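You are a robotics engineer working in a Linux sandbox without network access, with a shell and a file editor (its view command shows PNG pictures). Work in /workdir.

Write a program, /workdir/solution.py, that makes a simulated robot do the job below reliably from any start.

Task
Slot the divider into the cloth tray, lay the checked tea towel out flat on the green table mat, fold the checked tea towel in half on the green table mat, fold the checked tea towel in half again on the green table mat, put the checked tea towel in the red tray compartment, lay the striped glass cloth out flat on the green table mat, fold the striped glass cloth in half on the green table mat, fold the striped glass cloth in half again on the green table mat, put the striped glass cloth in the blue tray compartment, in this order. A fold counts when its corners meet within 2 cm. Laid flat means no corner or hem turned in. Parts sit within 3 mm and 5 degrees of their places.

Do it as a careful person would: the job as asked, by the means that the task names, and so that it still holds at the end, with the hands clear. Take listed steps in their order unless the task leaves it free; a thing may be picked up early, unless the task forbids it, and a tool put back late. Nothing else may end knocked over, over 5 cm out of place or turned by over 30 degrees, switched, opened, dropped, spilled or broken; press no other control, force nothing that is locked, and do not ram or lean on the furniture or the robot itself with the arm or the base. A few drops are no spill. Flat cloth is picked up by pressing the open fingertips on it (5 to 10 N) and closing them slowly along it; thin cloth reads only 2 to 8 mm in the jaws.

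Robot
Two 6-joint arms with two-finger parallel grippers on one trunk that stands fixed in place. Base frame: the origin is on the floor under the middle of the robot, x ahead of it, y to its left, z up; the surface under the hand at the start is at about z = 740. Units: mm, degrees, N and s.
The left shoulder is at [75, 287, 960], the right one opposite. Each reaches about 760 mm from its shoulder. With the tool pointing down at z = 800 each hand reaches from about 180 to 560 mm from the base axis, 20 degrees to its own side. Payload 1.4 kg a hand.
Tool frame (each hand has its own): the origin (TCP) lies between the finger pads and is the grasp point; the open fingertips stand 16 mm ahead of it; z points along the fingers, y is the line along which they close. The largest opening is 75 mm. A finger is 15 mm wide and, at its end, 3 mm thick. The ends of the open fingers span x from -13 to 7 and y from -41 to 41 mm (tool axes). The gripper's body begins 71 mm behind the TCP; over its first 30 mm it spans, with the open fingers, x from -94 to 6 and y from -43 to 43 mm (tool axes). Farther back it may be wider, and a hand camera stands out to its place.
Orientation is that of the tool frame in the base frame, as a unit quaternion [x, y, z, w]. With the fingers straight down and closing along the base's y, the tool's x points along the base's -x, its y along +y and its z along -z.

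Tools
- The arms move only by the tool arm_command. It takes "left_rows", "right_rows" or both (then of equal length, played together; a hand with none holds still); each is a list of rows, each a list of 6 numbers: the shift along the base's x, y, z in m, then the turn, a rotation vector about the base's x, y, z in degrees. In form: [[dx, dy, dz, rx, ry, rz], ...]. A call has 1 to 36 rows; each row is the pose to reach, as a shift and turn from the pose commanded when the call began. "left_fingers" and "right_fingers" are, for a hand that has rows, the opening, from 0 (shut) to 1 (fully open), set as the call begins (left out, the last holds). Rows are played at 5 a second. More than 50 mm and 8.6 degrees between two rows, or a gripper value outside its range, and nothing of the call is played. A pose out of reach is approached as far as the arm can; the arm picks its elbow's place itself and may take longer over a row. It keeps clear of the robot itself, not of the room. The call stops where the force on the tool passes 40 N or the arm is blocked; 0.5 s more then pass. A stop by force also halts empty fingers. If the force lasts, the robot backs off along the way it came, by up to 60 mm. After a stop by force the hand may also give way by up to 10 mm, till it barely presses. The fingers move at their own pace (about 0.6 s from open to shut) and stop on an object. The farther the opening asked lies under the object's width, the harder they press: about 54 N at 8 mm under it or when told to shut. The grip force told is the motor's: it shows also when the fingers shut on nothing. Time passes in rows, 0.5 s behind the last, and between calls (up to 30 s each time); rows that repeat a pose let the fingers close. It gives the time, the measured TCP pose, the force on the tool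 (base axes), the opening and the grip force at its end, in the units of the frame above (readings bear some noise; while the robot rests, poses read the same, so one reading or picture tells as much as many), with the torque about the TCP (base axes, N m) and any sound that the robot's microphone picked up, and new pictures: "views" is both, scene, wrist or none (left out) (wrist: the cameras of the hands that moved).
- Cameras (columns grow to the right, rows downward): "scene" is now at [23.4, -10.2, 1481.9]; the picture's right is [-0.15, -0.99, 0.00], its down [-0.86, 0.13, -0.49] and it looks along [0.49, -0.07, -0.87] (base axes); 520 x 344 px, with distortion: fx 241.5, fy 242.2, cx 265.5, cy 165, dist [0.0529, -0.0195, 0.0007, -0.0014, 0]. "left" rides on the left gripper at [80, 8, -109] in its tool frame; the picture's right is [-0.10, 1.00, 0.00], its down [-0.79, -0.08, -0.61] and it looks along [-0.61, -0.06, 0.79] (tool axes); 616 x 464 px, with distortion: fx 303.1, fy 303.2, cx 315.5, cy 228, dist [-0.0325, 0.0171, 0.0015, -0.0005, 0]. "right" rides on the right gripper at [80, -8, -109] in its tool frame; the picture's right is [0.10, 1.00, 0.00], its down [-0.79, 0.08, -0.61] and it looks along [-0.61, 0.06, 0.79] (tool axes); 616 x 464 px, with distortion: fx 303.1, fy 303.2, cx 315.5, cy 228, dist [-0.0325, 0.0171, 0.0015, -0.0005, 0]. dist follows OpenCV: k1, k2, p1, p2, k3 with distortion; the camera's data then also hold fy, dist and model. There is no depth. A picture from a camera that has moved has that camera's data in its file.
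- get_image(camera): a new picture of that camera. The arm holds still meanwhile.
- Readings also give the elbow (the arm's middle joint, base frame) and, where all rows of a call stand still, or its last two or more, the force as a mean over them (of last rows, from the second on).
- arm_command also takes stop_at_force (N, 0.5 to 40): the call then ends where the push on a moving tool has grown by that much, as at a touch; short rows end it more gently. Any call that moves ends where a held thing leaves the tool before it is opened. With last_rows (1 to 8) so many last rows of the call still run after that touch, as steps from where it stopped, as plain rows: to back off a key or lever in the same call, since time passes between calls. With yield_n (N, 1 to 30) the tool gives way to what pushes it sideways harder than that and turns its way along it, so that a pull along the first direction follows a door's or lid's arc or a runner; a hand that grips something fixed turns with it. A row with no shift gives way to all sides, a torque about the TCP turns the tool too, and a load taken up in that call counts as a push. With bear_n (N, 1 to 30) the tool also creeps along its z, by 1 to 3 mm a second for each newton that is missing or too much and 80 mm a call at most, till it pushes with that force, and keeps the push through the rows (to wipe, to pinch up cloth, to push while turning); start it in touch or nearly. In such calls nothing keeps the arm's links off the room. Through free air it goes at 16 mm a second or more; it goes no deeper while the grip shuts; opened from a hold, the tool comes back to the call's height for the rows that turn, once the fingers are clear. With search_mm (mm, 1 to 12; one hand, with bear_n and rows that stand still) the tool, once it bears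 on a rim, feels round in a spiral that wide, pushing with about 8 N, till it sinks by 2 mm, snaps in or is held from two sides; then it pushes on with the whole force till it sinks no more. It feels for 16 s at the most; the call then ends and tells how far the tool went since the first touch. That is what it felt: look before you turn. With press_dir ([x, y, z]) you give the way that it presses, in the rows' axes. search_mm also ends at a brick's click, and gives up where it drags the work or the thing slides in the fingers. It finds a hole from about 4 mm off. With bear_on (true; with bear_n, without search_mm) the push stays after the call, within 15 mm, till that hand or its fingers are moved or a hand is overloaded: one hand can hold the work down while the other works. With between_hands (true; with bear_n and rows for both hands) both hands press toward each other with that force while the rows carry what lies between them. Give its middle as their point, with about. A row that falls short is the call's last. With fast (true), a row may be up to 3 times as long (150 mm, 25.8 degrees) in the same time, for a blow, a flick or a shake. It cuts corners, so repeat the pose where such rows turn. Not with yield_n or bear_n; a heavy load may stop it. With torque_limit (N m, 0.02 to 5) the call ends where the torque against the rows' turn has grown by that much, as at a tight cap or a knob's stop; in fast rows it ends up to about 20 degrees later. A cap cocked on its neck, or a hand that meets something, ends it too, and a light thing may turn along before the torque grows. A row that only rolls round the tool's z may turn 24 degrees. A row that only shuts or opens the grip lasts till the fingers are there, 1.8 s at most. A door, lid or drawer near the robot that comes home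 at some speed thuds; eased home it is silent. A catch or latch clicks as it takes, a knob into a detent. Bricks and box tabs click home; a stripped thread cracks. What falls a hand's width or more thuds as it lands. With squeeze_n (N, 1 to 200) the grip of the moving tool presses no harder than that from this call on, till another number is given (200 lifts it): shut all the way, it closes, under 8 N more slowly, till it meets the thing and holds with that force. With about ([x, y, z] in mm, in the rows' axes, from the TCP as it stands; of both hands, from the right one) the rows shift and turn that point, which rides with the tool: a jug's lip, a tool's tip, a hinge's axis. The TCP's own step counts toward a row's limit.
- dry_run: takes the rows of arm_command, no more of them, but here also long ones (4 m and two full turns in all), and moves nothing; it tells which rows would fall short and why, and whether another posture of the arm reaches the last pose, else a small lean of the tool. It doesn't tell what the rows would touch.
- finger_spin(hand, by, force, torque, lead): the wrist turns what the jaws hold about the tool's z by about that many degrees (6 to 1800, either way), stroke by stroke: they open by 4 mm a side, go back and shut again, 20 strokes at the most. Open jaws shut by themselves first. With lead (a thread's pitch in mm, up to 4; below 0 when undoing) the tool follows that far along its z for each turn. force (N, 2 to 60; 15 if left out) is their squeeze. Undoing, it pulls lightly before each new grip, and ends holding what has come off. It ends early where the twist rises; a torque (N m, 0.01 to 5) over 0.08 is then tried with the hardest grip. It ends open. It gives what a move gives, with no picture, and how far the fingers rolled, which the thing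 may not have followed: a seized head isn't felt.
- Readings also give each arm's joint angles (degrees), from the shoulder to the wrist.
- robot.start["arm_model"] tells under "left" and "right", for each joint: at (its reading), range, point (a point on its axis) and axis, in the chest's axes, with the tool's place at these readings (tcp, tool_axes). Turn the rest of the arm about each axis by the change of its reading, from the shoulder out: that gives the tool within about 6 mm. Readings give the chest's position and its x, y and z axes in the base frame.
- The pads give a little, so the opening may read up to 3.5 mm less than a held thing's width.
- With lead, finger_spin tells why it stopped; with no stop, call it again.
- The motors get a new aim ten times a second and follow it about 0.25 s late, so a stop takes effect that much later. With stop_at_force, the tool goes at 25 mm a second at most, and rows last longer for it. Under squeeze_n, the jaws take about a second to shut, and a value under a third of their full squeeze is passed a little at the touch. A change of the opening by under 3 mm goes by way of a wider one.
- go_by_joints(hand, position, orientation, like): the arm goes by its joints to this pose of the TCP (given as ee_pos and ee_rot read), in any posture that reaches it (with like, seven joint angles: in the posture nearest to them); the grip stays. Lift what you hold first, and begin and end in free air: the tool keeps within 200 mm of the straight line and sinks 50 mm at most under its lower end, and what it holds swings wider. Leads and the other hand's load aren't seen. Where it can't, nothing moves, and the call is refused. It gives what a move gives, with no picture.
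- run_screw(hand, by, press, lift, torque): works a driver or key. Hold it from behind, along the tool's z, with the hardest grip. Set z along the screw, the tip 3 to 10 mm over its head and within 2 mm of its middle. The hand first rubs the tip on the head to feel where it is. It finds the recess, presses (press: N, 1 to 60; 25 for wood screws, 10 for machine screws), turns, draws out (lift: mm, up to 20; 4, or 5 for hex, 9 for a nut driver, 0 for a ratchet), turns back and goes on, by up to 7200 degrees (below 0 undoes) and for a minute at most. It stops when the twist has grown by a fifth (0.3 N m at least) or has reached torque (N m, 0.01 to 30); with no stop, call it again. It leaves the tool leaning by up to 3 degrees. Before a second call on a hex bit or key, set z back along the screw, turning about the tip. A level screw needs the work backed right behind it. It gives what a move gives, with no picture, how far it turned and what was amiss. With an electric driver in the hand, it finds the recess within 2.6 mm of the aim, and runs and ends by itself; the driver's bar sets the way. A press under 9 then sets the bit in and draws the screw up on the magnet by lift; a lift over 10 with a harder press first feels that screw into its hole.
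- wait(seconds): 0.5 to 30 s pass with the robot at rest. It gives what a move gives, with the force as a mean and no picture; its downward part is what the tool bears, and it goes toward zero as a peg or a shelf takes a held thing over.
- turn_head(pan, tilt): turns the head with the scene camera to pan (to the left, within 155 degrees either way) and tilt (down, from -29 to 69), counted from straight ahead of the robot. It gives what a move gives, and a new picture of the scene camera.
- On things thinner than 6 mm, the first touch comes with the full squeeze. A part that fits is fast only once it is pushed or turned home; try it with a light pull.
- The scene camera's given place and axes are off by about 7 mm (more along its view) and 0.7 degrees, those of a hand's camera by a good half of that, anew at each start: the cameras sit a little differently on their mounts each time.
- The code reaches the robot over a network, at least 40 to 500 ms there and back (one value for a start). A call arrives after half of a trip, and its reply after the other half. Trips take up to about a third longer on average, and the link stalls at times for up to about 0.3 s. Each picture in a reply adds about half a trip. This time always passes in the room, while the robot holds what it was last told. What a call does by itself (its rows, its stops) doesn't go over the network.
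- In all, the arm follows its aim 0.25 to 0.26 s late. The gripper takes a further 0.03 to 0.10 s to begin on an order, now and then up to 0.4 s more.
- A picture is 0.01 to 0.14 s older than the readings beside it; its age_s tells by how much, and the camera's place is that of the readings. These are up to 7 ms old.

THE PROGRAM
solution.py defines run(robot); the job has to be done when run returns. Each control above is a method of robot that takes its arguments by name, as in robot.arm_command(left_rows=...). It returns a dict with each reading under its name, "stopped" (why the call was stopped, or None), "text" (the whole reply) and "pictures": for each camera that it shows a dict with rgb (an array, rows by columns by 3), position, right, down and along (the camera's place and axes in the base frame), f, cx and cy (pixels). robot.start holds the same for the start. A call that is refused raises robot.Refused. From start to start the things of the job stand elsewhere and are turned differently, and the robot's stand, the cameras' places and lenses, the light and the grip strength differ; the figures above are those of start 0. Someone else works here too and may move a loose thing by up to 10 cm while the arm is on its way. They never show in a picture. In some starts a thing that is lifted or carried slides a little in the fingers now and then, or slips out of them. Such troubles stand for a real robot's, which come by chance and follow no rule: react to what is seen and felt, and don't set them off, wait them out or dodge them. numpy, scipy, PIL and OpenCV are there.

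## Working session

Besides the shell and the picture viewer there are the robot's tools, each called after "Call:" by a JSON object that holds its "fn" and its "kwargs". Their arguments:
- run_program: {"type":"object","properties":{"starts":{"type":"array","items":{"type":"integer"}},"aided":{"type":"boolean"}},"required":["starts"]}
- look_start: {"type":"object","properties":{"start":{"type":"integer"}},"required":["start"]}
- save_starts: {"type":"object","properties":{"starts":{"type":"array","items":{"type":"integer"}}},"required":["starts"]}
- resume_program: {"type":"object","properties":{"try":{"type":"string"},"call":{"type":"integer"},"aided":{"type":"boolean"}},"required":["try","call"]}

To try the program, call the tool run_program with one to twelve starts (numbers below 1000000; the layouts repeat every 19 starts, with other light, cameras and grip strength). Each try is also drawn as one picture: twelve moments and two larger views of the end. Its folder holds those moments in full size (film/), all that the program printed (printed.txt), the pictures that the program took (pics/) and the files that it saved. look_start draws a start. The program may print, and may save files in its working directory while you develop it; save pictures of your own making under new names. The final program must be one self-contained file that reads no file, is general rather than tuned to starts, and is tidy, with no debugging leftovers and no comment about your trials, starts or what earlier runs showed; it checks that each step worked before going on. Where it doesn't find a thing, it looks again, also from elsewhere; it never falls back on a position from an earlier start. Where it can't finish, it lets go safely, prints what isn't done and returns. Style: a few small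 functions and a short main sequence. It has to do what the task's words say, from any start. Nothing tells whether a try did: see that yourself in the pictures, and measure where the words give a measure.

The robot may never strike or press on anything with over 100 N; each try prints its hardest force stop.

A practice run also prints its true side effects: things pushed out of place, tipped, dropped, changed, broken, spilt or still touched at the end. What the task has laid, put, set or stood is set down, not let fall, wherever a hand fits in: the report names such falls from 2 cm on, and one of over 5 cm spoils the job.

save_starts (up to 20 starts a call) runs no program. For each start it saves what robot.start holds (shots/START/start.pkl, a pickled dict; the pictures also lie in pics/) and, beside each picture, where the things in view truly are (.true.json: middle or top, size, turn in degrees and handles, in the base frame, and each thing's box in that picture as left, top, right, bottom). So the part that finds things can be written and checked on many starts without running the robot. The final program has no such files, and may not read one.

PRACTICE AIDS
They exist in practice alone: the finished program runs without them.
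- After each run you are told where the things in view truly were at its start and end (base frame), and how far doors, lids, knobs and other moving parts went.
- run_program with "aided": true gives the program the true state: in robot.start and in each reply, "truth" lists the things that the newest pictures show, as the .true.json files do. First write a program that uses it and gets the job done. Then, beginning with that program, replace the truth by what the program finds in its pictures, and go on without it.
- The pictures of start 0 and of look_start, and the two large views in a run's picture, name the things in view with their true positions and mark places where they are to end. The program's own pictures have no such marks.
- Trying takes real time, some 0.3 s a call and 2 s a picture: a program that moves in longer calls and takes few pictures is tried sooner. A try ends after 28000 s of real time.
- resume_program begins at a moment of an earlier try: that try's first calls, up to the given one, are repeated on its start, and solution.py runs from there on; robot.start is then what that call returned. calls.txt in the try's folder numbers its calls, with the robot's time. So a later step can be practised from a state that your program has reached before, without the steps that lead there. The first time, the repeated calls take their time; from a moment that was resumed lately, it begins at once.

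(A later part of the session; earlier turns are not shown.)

View /workdir/v.png

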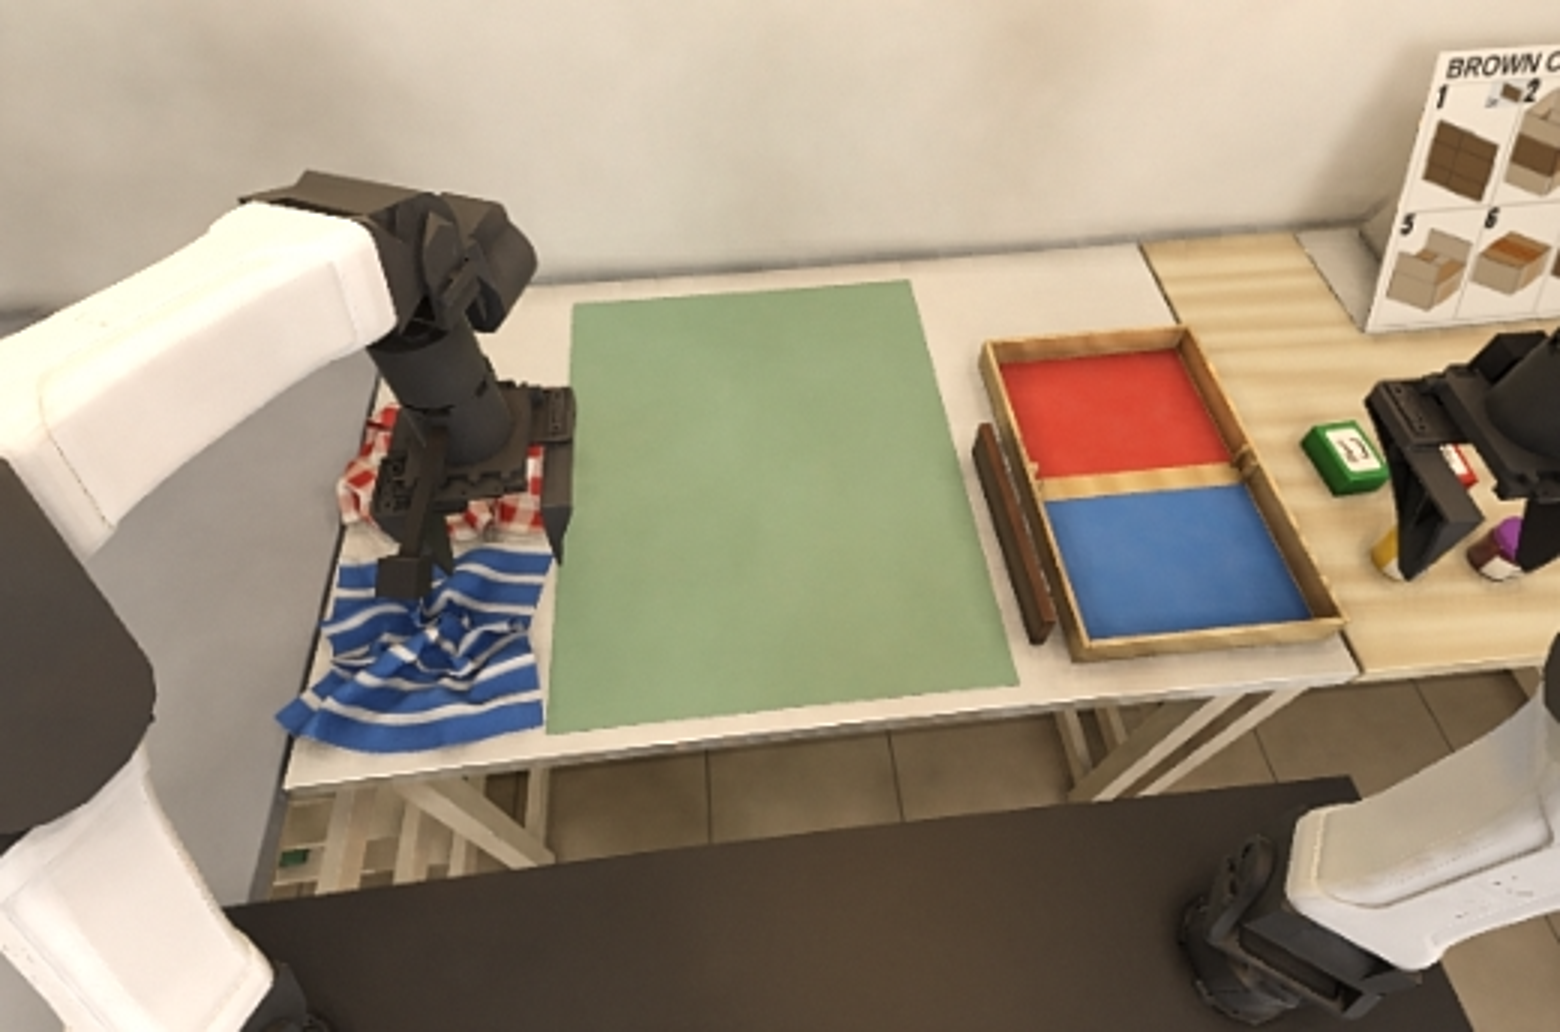

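```bash
cd /workdir; mkdir -p dev; cat > dev/kin.py <<'E'
import pickle, numpy as np
from scipy.spatial.transform import Rotation as Rot
from scipy.optimize import least_squares
S=pickle.load(open('/workdir/shots/0/start.pkl','rb'))
def fk(side,q,M=None,frames=False):
    m=(M or S['arm_model'])[side]
    R=np.eye(3);t=np.zeros(3);pts=[]
    for i in range(7):
        a=np.array(m['axis'][i]);p=np.array(m['point'][i])
        pts.append(R@p+t+[0,0,960])
        if i==2: continue
        r=Rot.from_rotvec(a/np.linalg.norm(a)*np.radians(q[i]-m['at'][i])).as_matrix()
        t=t+R@(p-r@p);R=R@r
    pos=R@np.array(m['tcp'])+t+[0,0,960]; ax=R@np.array(m['tool_axes']).T
    return (pos,ax,pts) if frames else (pos,ax)
def ik(side,pos,R,q0=None):
    m=S['arm_model'][side]; rg=np.array(m['range']); idx=[0,1,3,4,5,6]
    q0=np.array(m['at'] if q0 is None else q0,float)
    def f(x):
        q=q0.copy();q[idx]=x;p,a=fk(side,q)
        return np.r_[p-pos,Rot.from_matrix(a@R.T).as_rotvec()*200]
    r=least_squares(f,np.clip(q0[idx],rg[idx,0]+.1,rg[idx,1]-.1),bounds=(rg[idx,0],rg[idx,1]))
    q=q0.copy();q[idx]=r.x
    return q,np.linalg.norm(r.fun)
DOWN=np.diag([-1.,1,-1])
def ori(yaw,tilt=0,az=0):
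    a=np.radians(az)
    return Rot.from_rotvec(np.radians(tilt)*np.array([np.sin(a),-np.cos(a),0])).as_matrix()@Rot.from_euler('z',yaw,degrees=True).as_matrix()@DOWN
if __name__=='__main__':
    np.set_printoptions(precision=1,suppress=True)
    for s in('left','right'):
        p,a,pts=fk(s,[0,0,0,90,90,90,0],frames=True);print(s,p,a.round(2),np.array(pts))
    for tilt in (0,15,30,45):
      print('tilt',tilt,'(left arm, z=757, yaw=azimuth) max radius from the axis')
      for z in (757,850,950,1050):
        rs=[]
        for r in range(100,800,20):
            q,e=ik('left',np.array([60+r,300,z]),ori(0,tilt,0))
            if e<1: rs.append(r)
        print(z,rs[0] if rs else None,rs[-1] if rs else None)
E
python3 dev/kin.py
```

```text
left [ 281.   300.1 1043.7] [[-1.  0.  0.]
 [-0.  1.  0.]
 [-0.  0. -1.]] [[  60.   300.   919.1]
 [  80.   300.   960. ]
 [  80.   300.   960. ]
 [  80.   300.  1224. ]
 [ 325.   300.  1284. ]
 [ 364.4  300.  1210. ]
 [ 325.   300.  1174.7]]
right [ 281.  -300.  1043.7] [[-1. -0.  0.]
 [-0.  1. -0.]
 [-0. -0. -1.]] [[  60.  -300.   919.1]
 [  80.1 -299.9  960. ]
 [  80.1 -299.9  960. ]
 [  79.9 -300.  1224. ]
 [ 325.  -300.  1284. ]
 [ 364.4 -300.  1210. ]
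 [ 325.  -300.  1174.7]]
tilt 0 (left arm, z=757, yaw=azimuth) max radius from the axis
757 100 480
850 100 460
950 100 400
1050 None None
tilt 15 (left arm, z=757, yaw=azimuth) max radius from the axis
757 120 540
850 100 520
950 100 500
1050 120 400
tilt 30 (left arm, z=757, yaw=azimuth) max radius from the axis
757 200 600
850 100 600
950 100 560
1050 100 500
tilt 45 (left arm, z=757, yaw=azimuth) max radius from the axis
757 260 660
850 140 660
950 100 640
1050 100 580
```

```bash
cd /workdir; cat > solution.py <<'E'
import numpy as np, pickle, os, time
from scipy.spatial.transform import Rotation as Rot
DOWN=np.diag([-1.,1,-1])
def ori(yaw,tilt=0,az=0):
    a=np.radians(az)
    return Rot.from_rotvec(np.radians(tilt)*np.array([np.sin(a),-np.cos(a),0])).as_matrix()@Rot.from_euler('z',yaw,degrees=True).as_matrix()@DOWN
def run(robot):
    print(os.getcwd(), os.listdir('.'), os.path.exists('/workdir/dev/kin.py'), os.cpu_count())
    log=[]
    def go(h,p,R):
        t=time.time()
        try:
            r=robot.go_by_joints(hand=h,position=list(map(float,p)),orientation=Rot.from_matrix(R).as_quat().tolist())
            print('go',h,p,time.time()-t,'\n',r['text'])
        except robot.Refused as e: print('refused',h,p,e)
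    def pic(c):
        t=time.time()
        r=robot.get_image(camera=c); log.append(r); print('pic',c,time.time()-t,list(r.keys()),r['text']); return r
    go('left',[400,305,900],ori(0,25,0)); pic('left')
    go('left',[560,305,900],ori(0,30,0)); pic('left')
    go('right',[480,-420,880],ori(0,25,0)); pic('right')
    go('right',[480,-420,880],ori(90,0,0)); pic('right')
    go('right',[480,-420,880],ori(-90,0,0)); pic('right')
    go('right',[440,-261,860],ori(0,0,0)); pic('right')
    go('right',[200,-560,1000],ori(-60,0,0))
    go('left',[200,560,1000],ori(60,0,0))
    r=robot.turn_head(pan=0,tilt=55); log.append(r); print(r['text']); print(r.get('truth'))
    r=robot.arm_command(left_rows=[[0,0,-0.01*i,0,0,0] for i in range(1,5)],views='none'); print(r['text'])
    r=robot.dry_run(left_rows=[[0.6,-0.3,-0.2,0,0,0]]); print(r)
    pickle.dump(log,open('log.pkl','wb'))
E
```

```text
(no output)
```

Call:
{"fn": "run_program", "kwargs": {"starts": [0], "aided": true}}

```text
start 0: the program ran to its end; ended at 17 s after 17 calls; force stops 0; side effects: none; picture: runs/003_start0/film.png
truly, at the start (base frame, mm): cloth tray middle [504.0, -421.0, 760.0], turned -90.0 degrees; tray divider middle [436.0, -261.0, 766.0], turned 0.0 degrees; checked tea towel middle [607.0, 301.0, 754.0]; green table mat top [575.0, -30.0, 741.0], turned -90.0 degrees; red tray compartment top [602.0, -421.0, 746.0], turned -90.0 degrees; striped glass cloth middle [398.0, 305.0, 750.0]; blue tray compartment top [406.0, -421.0, 746.0], turned -90.0 degrees
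truly, at the end (base frame, mm): cloth tray middle [504.0, -421.0, 760.0], turned -90.0 degrees; tray divider middle [436.0, -261.0, 766.0], turned 0.0 degrees; checked tea towel middle [607.0, 301.0, 754.0]; green table mat top [575.0, -30.0, 741.0], turned -90.0 degrees; red tray compartment top [602.0, -421.0, 746.0], turned -90.0 degrees; striped glass cloth middle [398.0, 305.0, 750.0]; blue tray compartment top [406.0, -421.0, 746.0], turned -90.0 degrees; lemon curd jar middle [385.0, -660.0, 766.0], turned -90.0 degrees; plum jam jar middle [375.0, -755.0, 766.0], turned -90.0 degrees; shortbread box middle [505.0, -660.0, 756.0], turned 3.0 degrees; fudge box middle [490.0, -750.0, 755.0], turned -4.0 degrees
[-61.8, 14.7, 0.0, 93.0, 72.2, 90.3, -1.7]
left_elbow: [104.3, 376.4, 1212.5]
right_ee_pos: [200.1, -560.9, 998.6]
right_ee_rot: [0.501, 0.866, 0.0, -0.001]
right_contact_force: [0.6, -1.3, 1.5]
right_wrist_torque: [0.0, 0.0, -0.02]
right_width: 75.1
right_gripper_force: 0.1
right_joint angles: [-61.5, 15.3, 0.0, 83.0, 81.8, 90.1, -1.4]
right_elbow: [101.9, -377.5, 1215.7]
left joints allow a turn about the tool's z of: [120.0, -120.0]
chest position: [-0.0, 0.1, 960.1]
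chest axes: [[1.0, 0.0, 0.0], [0.0, 1.0, 0.0], [0.0, 0.0, 1.0]]
head pan, tilt: [-0.1, 55.0]
{'stopped': None, 'text': 'left hand would fall short: row 1 (row 1: joint 4 at its end (1 is at the shoulder); short by 299.0 mm and 0.0 degrees; no clear posture reaches the last pose from here)', 'left hand would fall short': 'row 1 (row 1: joint 4 at its end (1 is at the shoulder); short by 299.0 mm and 0.0 degrees; no clear posture reaches the last pose from here)', 'truth': [{'name': 'cloth tray', 'centre': [504.0, -421.0, 760.0], 'size': [250.0, 390.0, 40.0], 'yaw': -90.0, 'tilt': 0, 'foot_top_z': [740.0, 780.0]}, {'name': 'tray divider', 'centre': [436.0, -261.0, 766.0], 'size': [236.0, 14.0, 52.0], 'yaw': 0.0, 'tilt': 0, 'foot_top_z': [740.0, 792.0]}, {'name': 'checked tea towel', 'centre': [607.0, 301.0, 754.0], 'corners': [[545.0, 413.0, 738.0], [505.0, 185.0, 748.0], [717.0, 207.0, 741.0], [669.0, 407.0, 747.0]], 'top_z': 785.0}, {'name': 'green table mat', 'top': [575.0, -30.0, 741.0], 'size': [440.0, 560.0], 'yaw': -90.0}, {'name': 'red tray compartment', 'top': [602.0, -421.0, 746.0], 'size': [234.0, 176.0], 'yaw': -90.0}, {'name': 'striped glass cloth', 'centre': [398.0, 305.0, 750.0], 'corners': [[340.0, 432.0, 741.0], [304.0, 191.0, 741.0], [492.0, 191.0, 743.0], [501.0, 406.0, 745.0]], 'top_z': 782.0}, {'name': 'blue tray compartment', 'top': [406.0, -421.0, 746.0], 'size': [234.0, 176.0], 'yaw': -90.0}, {'name': 'lemon curd jar', 'centre': [385.0, -660.0, 766.0], 'size': [48.0, 48.0, 52.0], 'yaw': -90.0, 'tilt': 0, 'foot_top_z': [740.0, 792.0]}, {'name': 'plum jam jar', 'centre': [375.0, -755.0, 766.0], 'size': [48.0, 48.0, 52.0], 'yaw': -90.0, 'tilt': 0, 'foot_top_z': [740.0, 792.0]}, {'name': 'shortbread box', 'centre': [505.0, -660.0, 756.0], 'size': [75.0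, 48.0, 32.0], 'yaw': 3.0, 'tilt': 0, 'foot_top_z': [740.0, 772.0]}, {'name': 'fudge box', 'centre': [490.0, -750.0, 755.0], 'size': [70.0, 45.0, 30.0], 'yaw': -4.0, 'tilt': 0, 'foot_top_z': [740.0, 770.0]}], 'pictures': {}}
```

```bash
cd /workdir; ls -R runs/003_start0; cat runs/003_start0/calls.txt | cut -c1-200; head -c 3500 runs/003_start0/printed.txt; grep -n "refused" runs/003_start0/printed.txt
```

```text
runs/003_start0:
calls.txt
film
film.png
log.pkl
pics
printed.txt
solution.py

runs/003_start0/film:
00_0s.png
01_0s.png
02_7s.png
03_7s.png
04_7s.png
05_12s.png
06_12s.png
07_15s.png
08_15s.png
09_15s.png
10_17s.png
11_17s.png

runs/003_start0/pics:
000_left.json
000_left.png
000_right.json
000_right.png
000_scene.json
000_scene.png
002_left.json
002_left.png
004_left.json
004_left.png
006_right.json
006_right.png
009_right.json
009_right.png
011_right.json
011_right.png
013_right.json
013_right.png
017_scene.json
017_scene.png
1 1.3 s go_by_joints
2 1.5 s get_image
3 3.0 s go_by_joints
4 3.2 s get_image
5 4.6 s go_by_joints
6 4.9 s get_image
7 6.5 s go_by_joints
8 6.7 s get_image
9 8.8 s go_by_joints
10 9.0 s get_image
11 10.4 s go_by_joints
12 10.6 s get_image
13 12.4 s go_by_joints
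14 14.0 s go_by_joints
15 15.3 s turn_head
16 16.9 s arm_command
17 17.1 s dry_run
/workdir/runs/003_start0 ['.link', 'solution.py', 'printed.txt', 'pics'] True 2
go left [400, 305, 900] 1.4042541980743408 
 t: 1.3
left_ee_pos: [402.8, 305.2, 900.7]
left_ee_rot: [-0.002, 0.976, 0.0, 0.22]
left_contact_force: [1.1, -1.2, 0.6]
left_wrist_torque: [0.03, 0.0, 0.04]
left_width: 75.1
left_gripper_force: 0.2
left_joint angles: [-0.9, 4.9, 0.0, 118.9, 30.8, 89.7, -0.6]
left_elbow: [103.7, 302.4, 1222.8]
right_ee_pos: [342.8, -196.1, 959.0]
right_ee_rot: [0.001, 1.0, 0.002, 0.0]
right_contact_force: [-0.4, 0.2, -0.4]
right_wrist_torque: [-0.02, 0.02, 0.02]
right_width: 75.1
right_gripper_force: 0.0
right_joint angles: [17.5, 15.6, 0.0, 91.6, 72.8, 89.8, 17.7]
right_elbow: [144.5, -273.2, 1213.0]
chest position: [-0.0, 0.1, 960.1]
chest axes: [[1.0, 0.0001, 0.0], [-0.0001, 1.0, 0.0], [0.0, 0.0, 1.0]]
head pan, tilt: [-8.4, 60.5]
pic left 1.2329673767089844 ['stopped', 'text', 'taken', 'truth', 'pictures'] taken
go left [560, 305, 900] 0.9831833839416504 
 t: 3.0
left_ee_pos: [559.0, 305.5, 901.3]
left_ee_rot: [-0.001, 0.965, 0.0, 0.261]
left_contact_force: [-7.2, 0.6, -0.4]
left_wrist_torque: [0.03, -0.02, 0.03]
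left_width: 75.1
left_gripper_force: 0.0
left_joint angles: [-0.7, 34.3, 0.0, 80.3, 35.3, 89.7, -0.5]
left_elbow: [227.4, 301.6, 1180.3]
right_ee_pos: [342.9, -196.3, 959.0]
right_ee_rot: [0.002, 1.0, 0.002, 0.0]
right_contact_force: [-0.4, 0.1, 0.6]
right_wrist_torque: [0.01, 0.02, 0.0]
right_width: 75.1
right_gripper_force: 0.2
right_joint angles: [17.5, 15.6, 0.0, 91.6, 72.8, 89.8, 17.7]
right_elbow: [144.5, -273.2, 1213.0]
chest position: [-0.0, 0.1, 960.1]
chest axes: [[1.0, 0.0, 0.0], [0.0, 1.0, 0.0], [0.0, 0.0, 1.0]]
head pan, tilt: [-8.4, 60.5]
pic left 1.1447193622589111 ['stopped', 'text', 'taken', 'truth', 'pictures'] taken
go right [480, -420, 880] 1.2883684635162354 
 t: 4.6
left_ee_pos: [559.1, 305.4, 901.5]
left_ee_rot: [-0.001, 0.965, 0.0, 0.261]
left_contact_force: [-3.9, -0.3, -0.6]
left_wrist_torque: [-0.01, 0.01, 0.03]
left_width: 75.1
left_gripper_force: 0.0
left_joint angles: [-0.7, 34.2, 0.0, 80.2, 35.3, 89.7, -0.5]
left_elbow: [227.4, 301.6, 1180.3]
right_ee_pos: [481.4, -423.4, 883.7]
right_ee_rot: [0.001, 0.976, -0.003, 0.22]
right_contact_force: [-2.8, 0.3, 1.0]
right_wrist_torque: [0.05, 0.02, -0.03]
right_width: 75.1
right_gripper_force: 0.1
right_joint angles: [-17.4, 26.3, 0.0, 95.1, 34.1, 83.1, -15.7]
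right_elbow: [189.9, -341.5, 1197.4]
chest position: [-0.0, 0.1, 960.1]
chest axes: [[1.0, -0.0001, 0.0], [0.0001, 1.0, 0.0], [0.0, 0.0, 1.0]]
head pan, tilt: [-8.4, 60.5]
pic right 1.1660737991333008 ['stopped', 'text', 'taken', 'truth', 'pictures'] taken
go right [480, -420, 880] 1.6595516204833984 
 t: 6.5
left_ee_pos: [559.1, 305.8, 901.6]
left_ee_rot: [-0.002, 0.965, 0.001, 0.261]
left_contact_force: [-2.3, 0.1, -0.9]
left_wrist_torque: [0.02, -0.02, 0.05]
left_width: 75.1
left_gripper_force: 0.1
left_joint angles: [-0.7, 34.2, 0.0, 80.2, 35.3, 89.7, -0.5]
left_elbow: [227.4, 301.6, 1180.3]
right_ee_pos: [480.0, -420.2, 881.1]
right_ee_rot: [0.707, -0.707, 0.001, -0.003]
right_contact_force: [-8.7, 1.0, -0.8]
right_wrist_torque: [-0.02, -0.04, -0.07]
right_width: 75.1
right_gripper_force: 0.1
right_joint angles: [-10.4, 36.9, 0.0, 78.2, 64.7, 89.7, -100.4]
right_elbow: [232.1, -332.0, 1174.4]
chest position: [-0.0, 0.1, 960.1]
chest axes: [[1.0, 0.0, 0.0], [0.0, 1.0, 0.0], [0.0, 0.0, 1.0]]
head pan, tilt: [-8.4, 60.5]
pic right 1.479928970336914 ['stopped', 'text', 'taken', 'truth', 'pi
```

```bash
cd /workdir; cat > dev/mont.py <<'E'
import sys,glob
from PIL import Image, ImageDraw
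out=sys.argv[1]; cols=int(sys.argv[2]); sc=float(sys.argv[3]); fs=sys.argv[4:]
ims=[Image.open(f).convert('RGB') for f in fs]
w=int(max(i.width for i in ims)*sc);h=int(max(i.height for i in ims)*sc)
M=Image.new('RGB',(w*cols,h*((len(ims)+cols-1)//cols)))
for k,(i,f) in enumerate(zip(ims,fs)):
    i=i.resize((int(i.width*sc),int(i.height*sc)),Image.LANCZOS); d=ImageDraw.Draw(i); n='/'.join(f.split('/')[-1:]); d.rectangle([0,0,7*len(n),12],fill='black'); d.text((2,0),n,fill='yellow')
    M.paste(i,(k%cols*w,k//cols*h))
M.save(out)
E
python3 dev/mont.py v.png 3 1 runs/003_start0/pics/0{02,04,06,09,11,13}*.png runs/003_start0/pics/017_scene.png
```

```text
(no output)
```

View /workdir/v.png

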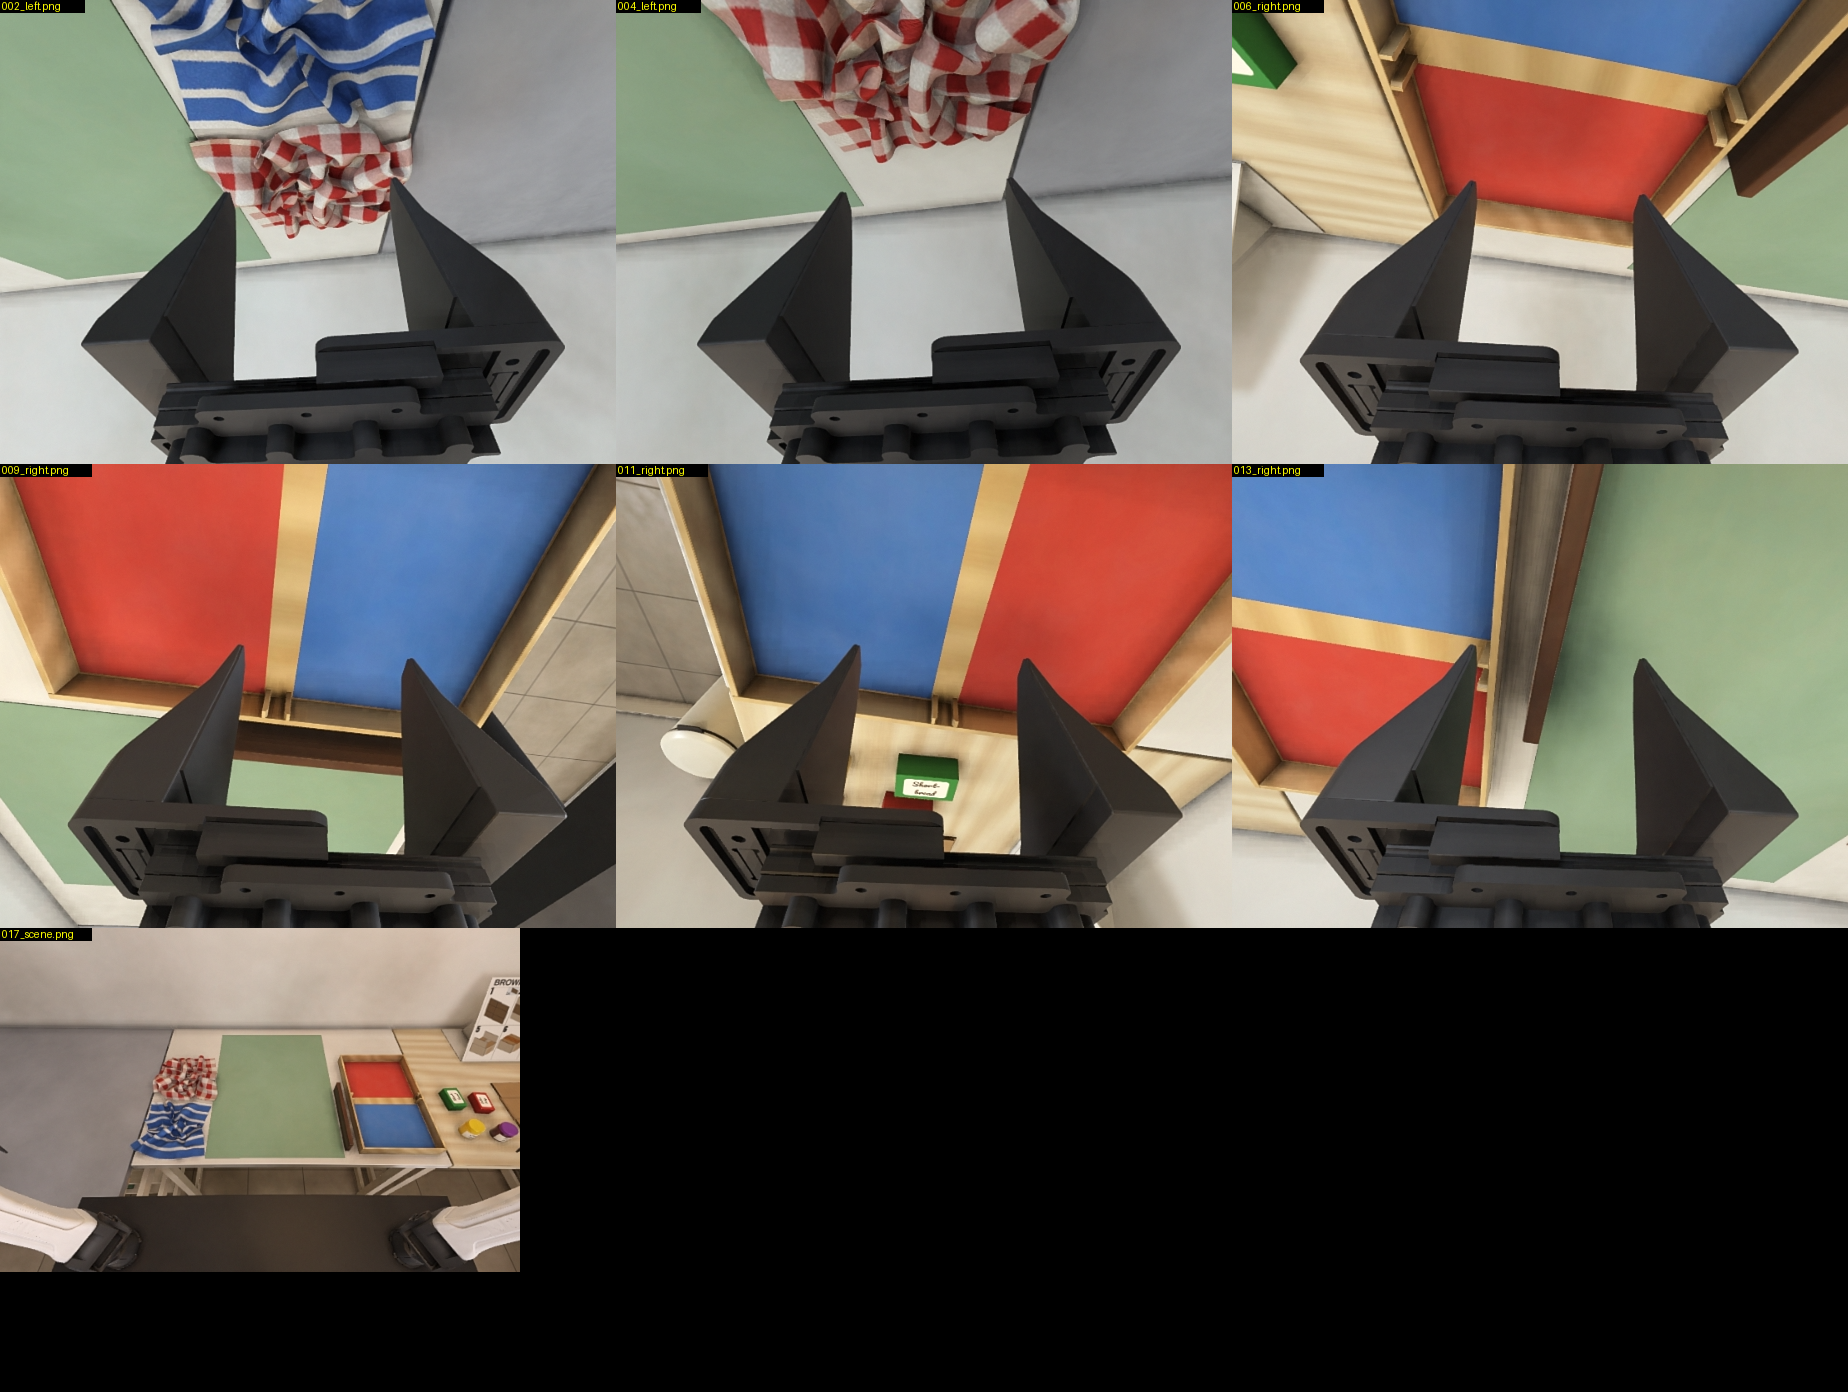

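View /workdir/runs/003_start0/film.png

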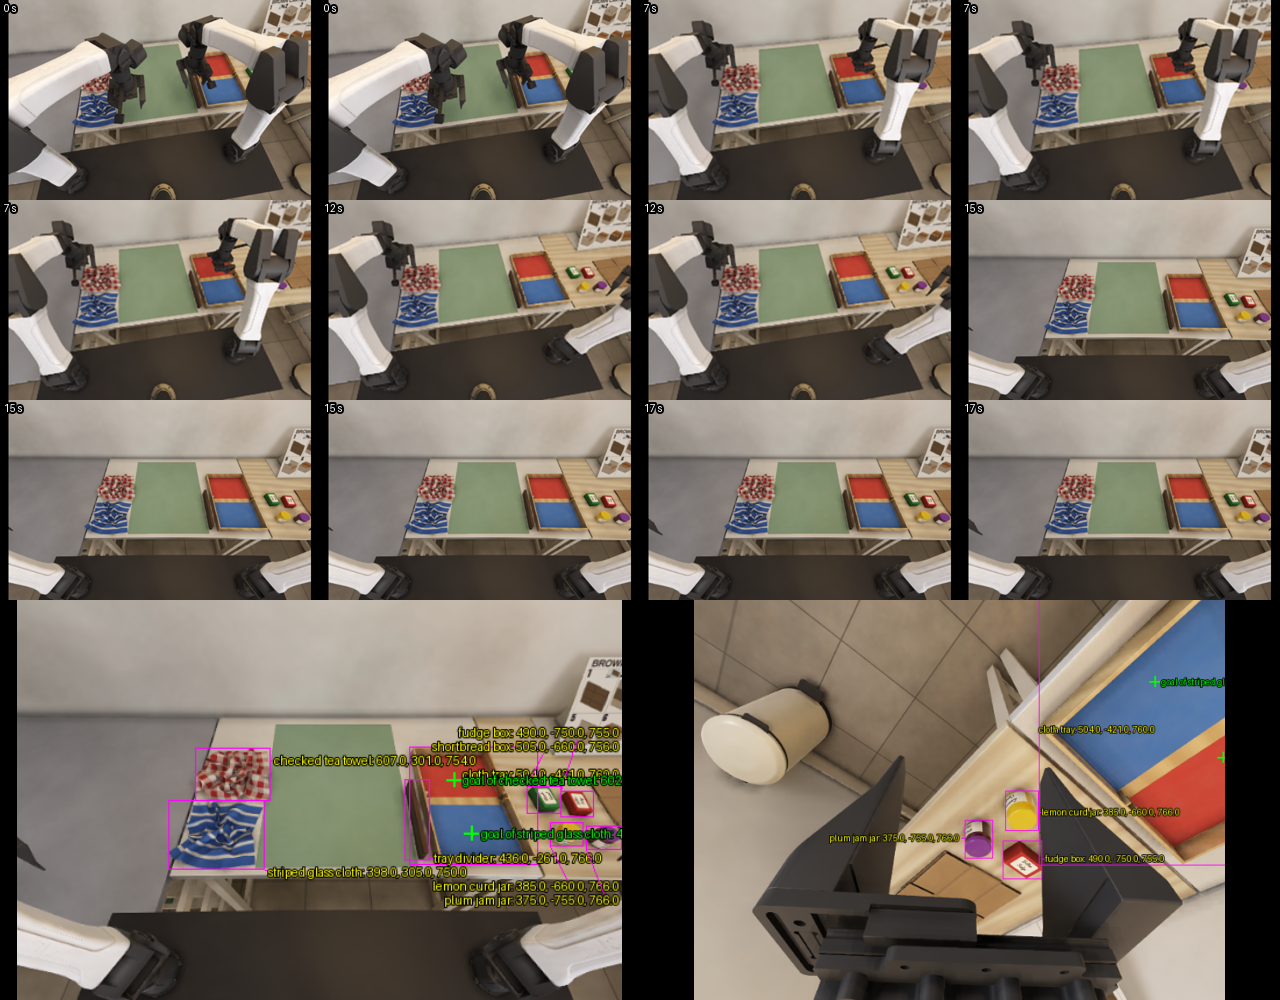

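```bash
cd /workdir; python3 -c "
from PIL import Image
P='runs/003_start0/pics/'
a=Image.open(P+'006_right.png').crop((120,0,220,110)).resize((600,660),Image.BICUBIC)
b=Image.open(P+'006_right.png').crop((450,60,550,170)).resize((600,660),Image.BICUBIC)
c=Image.open(P+'009_right.png').crop((240,190,320,278)).resize((600,660),Image.BICUBIC)
d=Image.open(P+'002_left.png').crop((140,0,440,250)).resize((900,750),Image.BICUBIC)
e=Image.open(P+'004_left.png').crop((80,0,480,180)).resize((900,405),Image.BICUBIC)
M=Image.new('RGB',(1800,1410));M.paste(a,(0,0));M.paste(b,(600,0));M.paste(c,(1200,0));M.paste(d,(0,660));M.paste(e,(900,660));M.save('v.png')"
```

```text
(no output)
```

View /workdir/v.png

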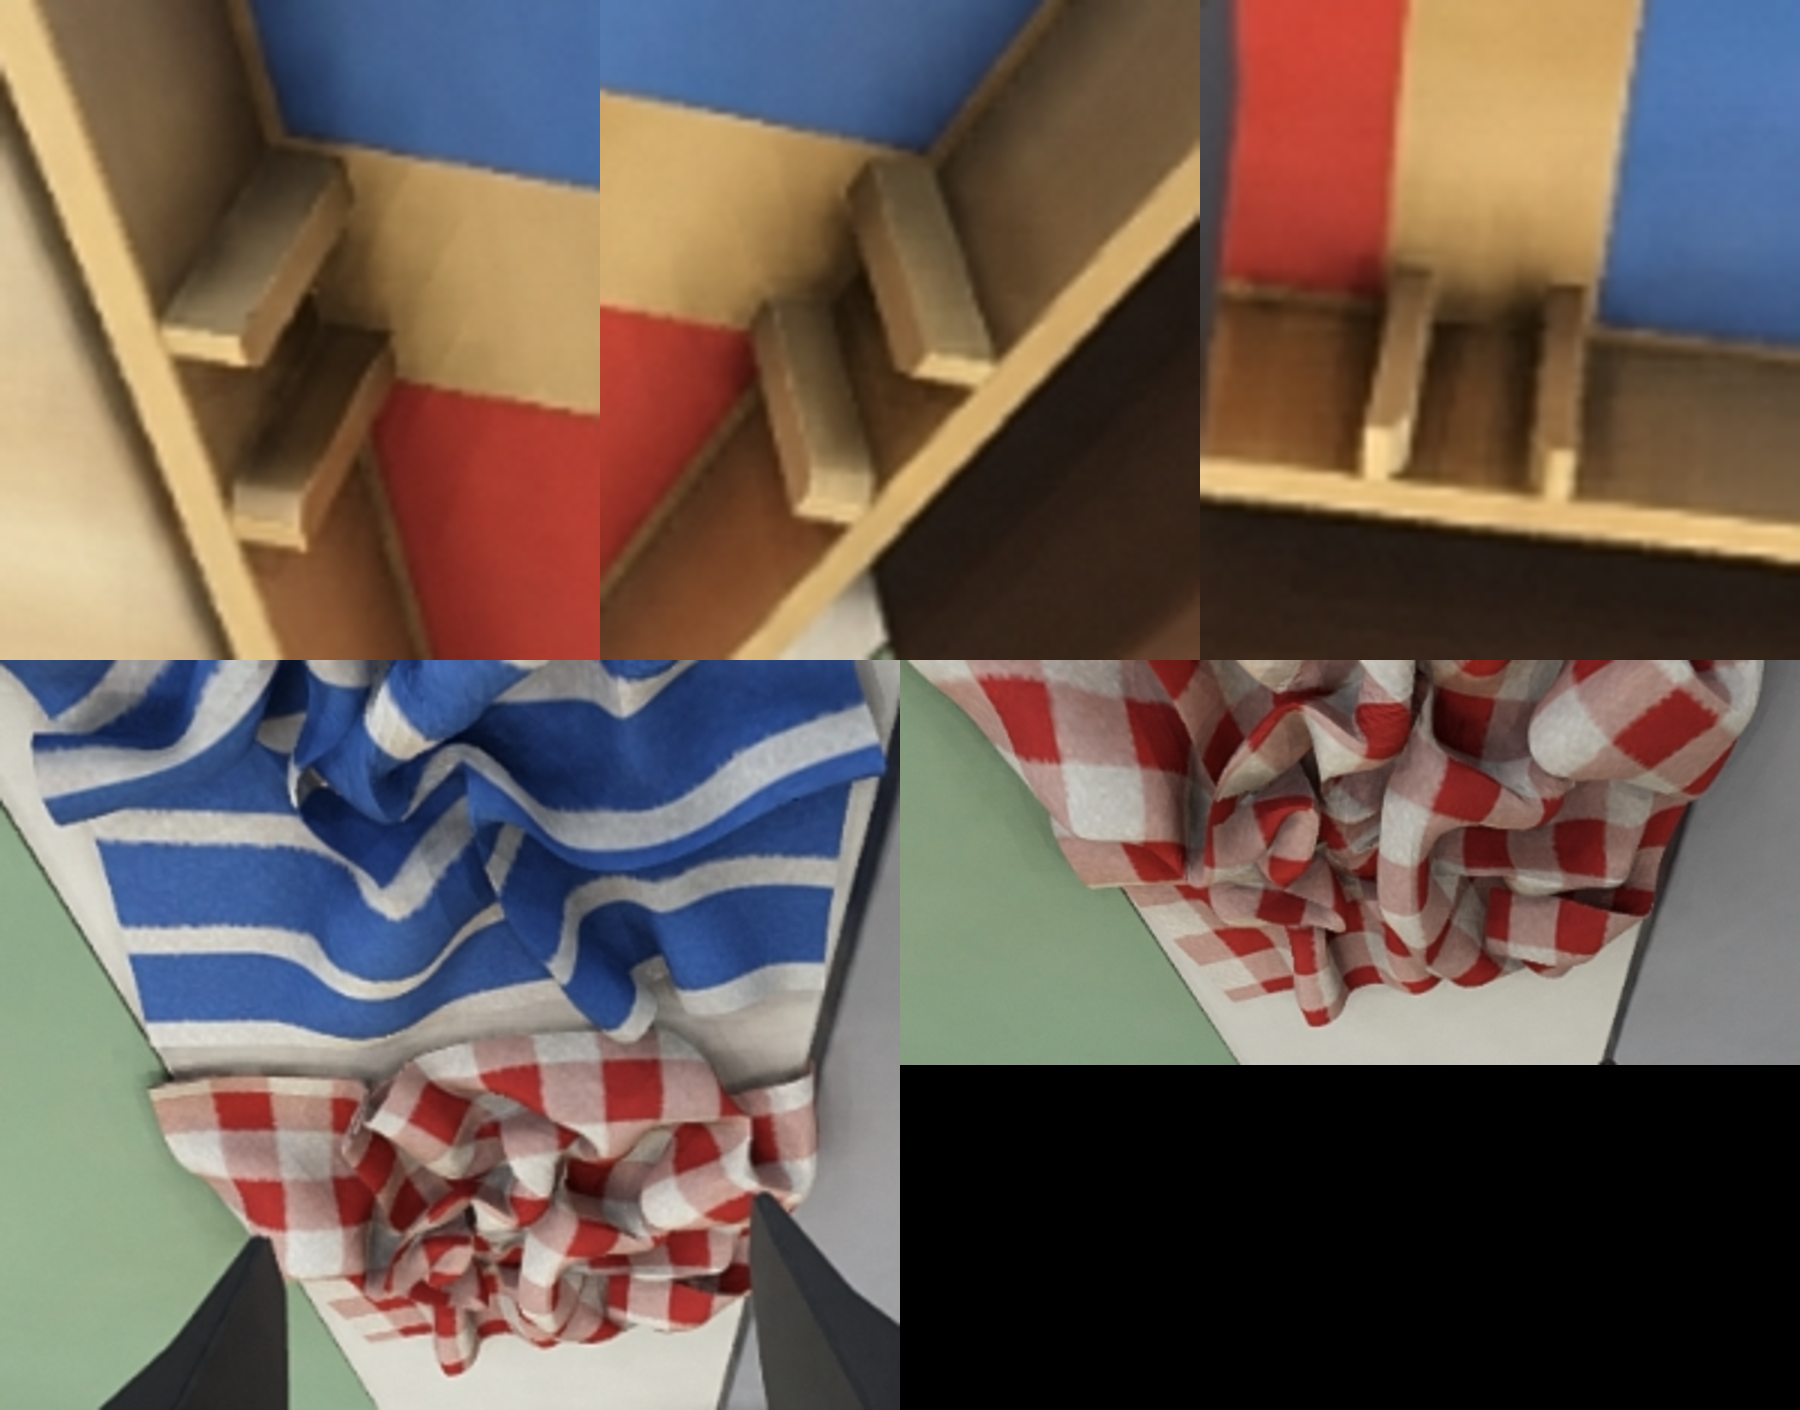

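```bash
cd /workdir; cat > dev/lib0.py <<'E'
import numpy as np, pickle, time, cv2
from scipy.spatial.transform import Rotation as Rot
np.set_printoptions(precision=1,suppress=True,linewidth=160)
DOWN=np.diag([-1.,1,-1]); J=[0,1,3,4,5,6]
def rv(v): return cv2.Rodrigues(np.asarray(v,float))[0]
def vr(R): return Rot.from_matrix(R).as_rotvec()
def ori(yaw,tilt=0,az=0):
    a=np.radians(az)
    return rv(np.radians(tilt)*np.array([np.sin(a),-np.cos(a),0]))@rv([0,0,np.radians(yaw)])@DOWN
class Kin:
    def __init__(s,m,chest=(0,0,960)):
        s.at=np.array(m['at'])[J]; s.rg=np.array(m['range'])[J]
        s.ax=np.array(m['axis'])[J]; s.ax/=np.linalg.norm(s.ax,axis=1)[:,None]
        s.pt=np.array(m['point'])[J]+chest; s.tcp=np.array(m['tcp'])+chest; s.R0=Rot.from_matrix(np.array(m['tool_axes']).T).as_matrix()
    def fk(s,q,full=False):
        R=np.eye(3);t=np.zeros(3);P=[];A=[]
        for i in range(6):
            P.append(R@s.pt[i]+t);A.append(R@s.ax[i])
            r=rv(s.ax[i]*np.radians(q[i]-s.at[i])); t=t+R@(s.pt[i]-r@s.pt[i]);R=R@r
        return (R@s.tcp+t,R@s.R0,np.array(P),np.array(A)) if full else (R@s.tcp+t,R@s.R0)
    def ik(s,p,R,q=None,margin=3):
        if q is None:
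            d=p[:2]-s.pt[0,:2]; q=np.array([np.degrees(np.arctan2(d[1],d[0]))*s.ax[0,2],30,80,50,90,0.])
        q=np.array(q,float)
        for it in range(40):
            p1,R1,P,A=s.fk(q,True)
            e=np.r_[p-p1,200*cv2.Rodrigues(R@R1.T)[0].ravel()]
            if np.linalg.norm(e)<.1: break
            Jm=np.vstack([np.cross(A,p1-P).T,200*A.T])
            dq=np.degrees(np.linalg.solve(Jm.T@Jm+25*np.eye(6),Jm.T@e))
            q=np.clip(q+dq*min(1,25/max(abs(dq).max(),1e-9)),s.rg[:,0]+margin,s.rg[:,1]-margin)
        return q,np.linalg.norm(e)
    def azimuth(s,p): return np.degrees(np.arctan2(p[1]-s.pt[0,1],p[0]-s.pt[0,0]))
    def upright(s,p,yaw,t0=0):
        p=np.array(p,float)
        for t in range(t0,70,3):
            R=ori(yaw,t,s.azimuth(p)); q,e=s.ik(p,R)
            if e<.5 and q[2]>25: return R,t
        return None,None
E
cat > solution.py <<'E'
import sys; sys.path.insert(0,'/workdir/dev')
from lib0 import *
def run(robot):
    K={h:Kin(robot.start['arm_model'][h]) for h in('left','right')}
    log=[]
    def go(h,p,R):
        try: return robot.go_by_joints(hand=h,position=list(map(float,p)),orientation=Rot.from_matrix(R).as_quat().tolist())
        except robot.Refused as e: print('refused',h,p,e)
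    go('right',[200,-560,1000],ori(-60)); go('left',[200,560,1000],ori(60))
    for pan,tilt in((0,55),(0,65),(-20,60),(20,60)):
        r=robot.turn_head(pan=pan,tilt=tilt); log.append(('scene',r,r['pictures']['scene']))
    for h,sg in(('left',1),('right',-1)):
        for x,y,z,yaw in[(250,150,980,-20),(250,-30,960,0),(280,60,900,-60),(330,180,860,-45),(330,-80,840,-10),(420,100,880,-90),(450,-20,830,-40),(560,140,830,-30),(560,0,830,-80),(350,100,790,0),(400,150,960,-110),(330,100,1060,-30)]:
            p=np.array([x,-30+sg*(y+30),z],float); R,t=K[h].upright(p,sg*yaw)
            if R is None: print('no',h,p); continue
            r=go(h,p,R)
            if r is None: continue
            r=robot.wait(seconds=.5)
            pic=robot.get_image(camera=h)['pictures'][h]; log.append((h,r,pic)); print(h,p,t,np.array(r[h+'_ee_pos'])-p,r[h+'_contact_force'])
        go(h,[250,sg*300,1000],ori(0));go(h,[200,sg*560,1000],ori(sg*60))
    pickle.dump((robot.start,log),open('log.pkl','wb'))
E
```

```text
(no output)
```

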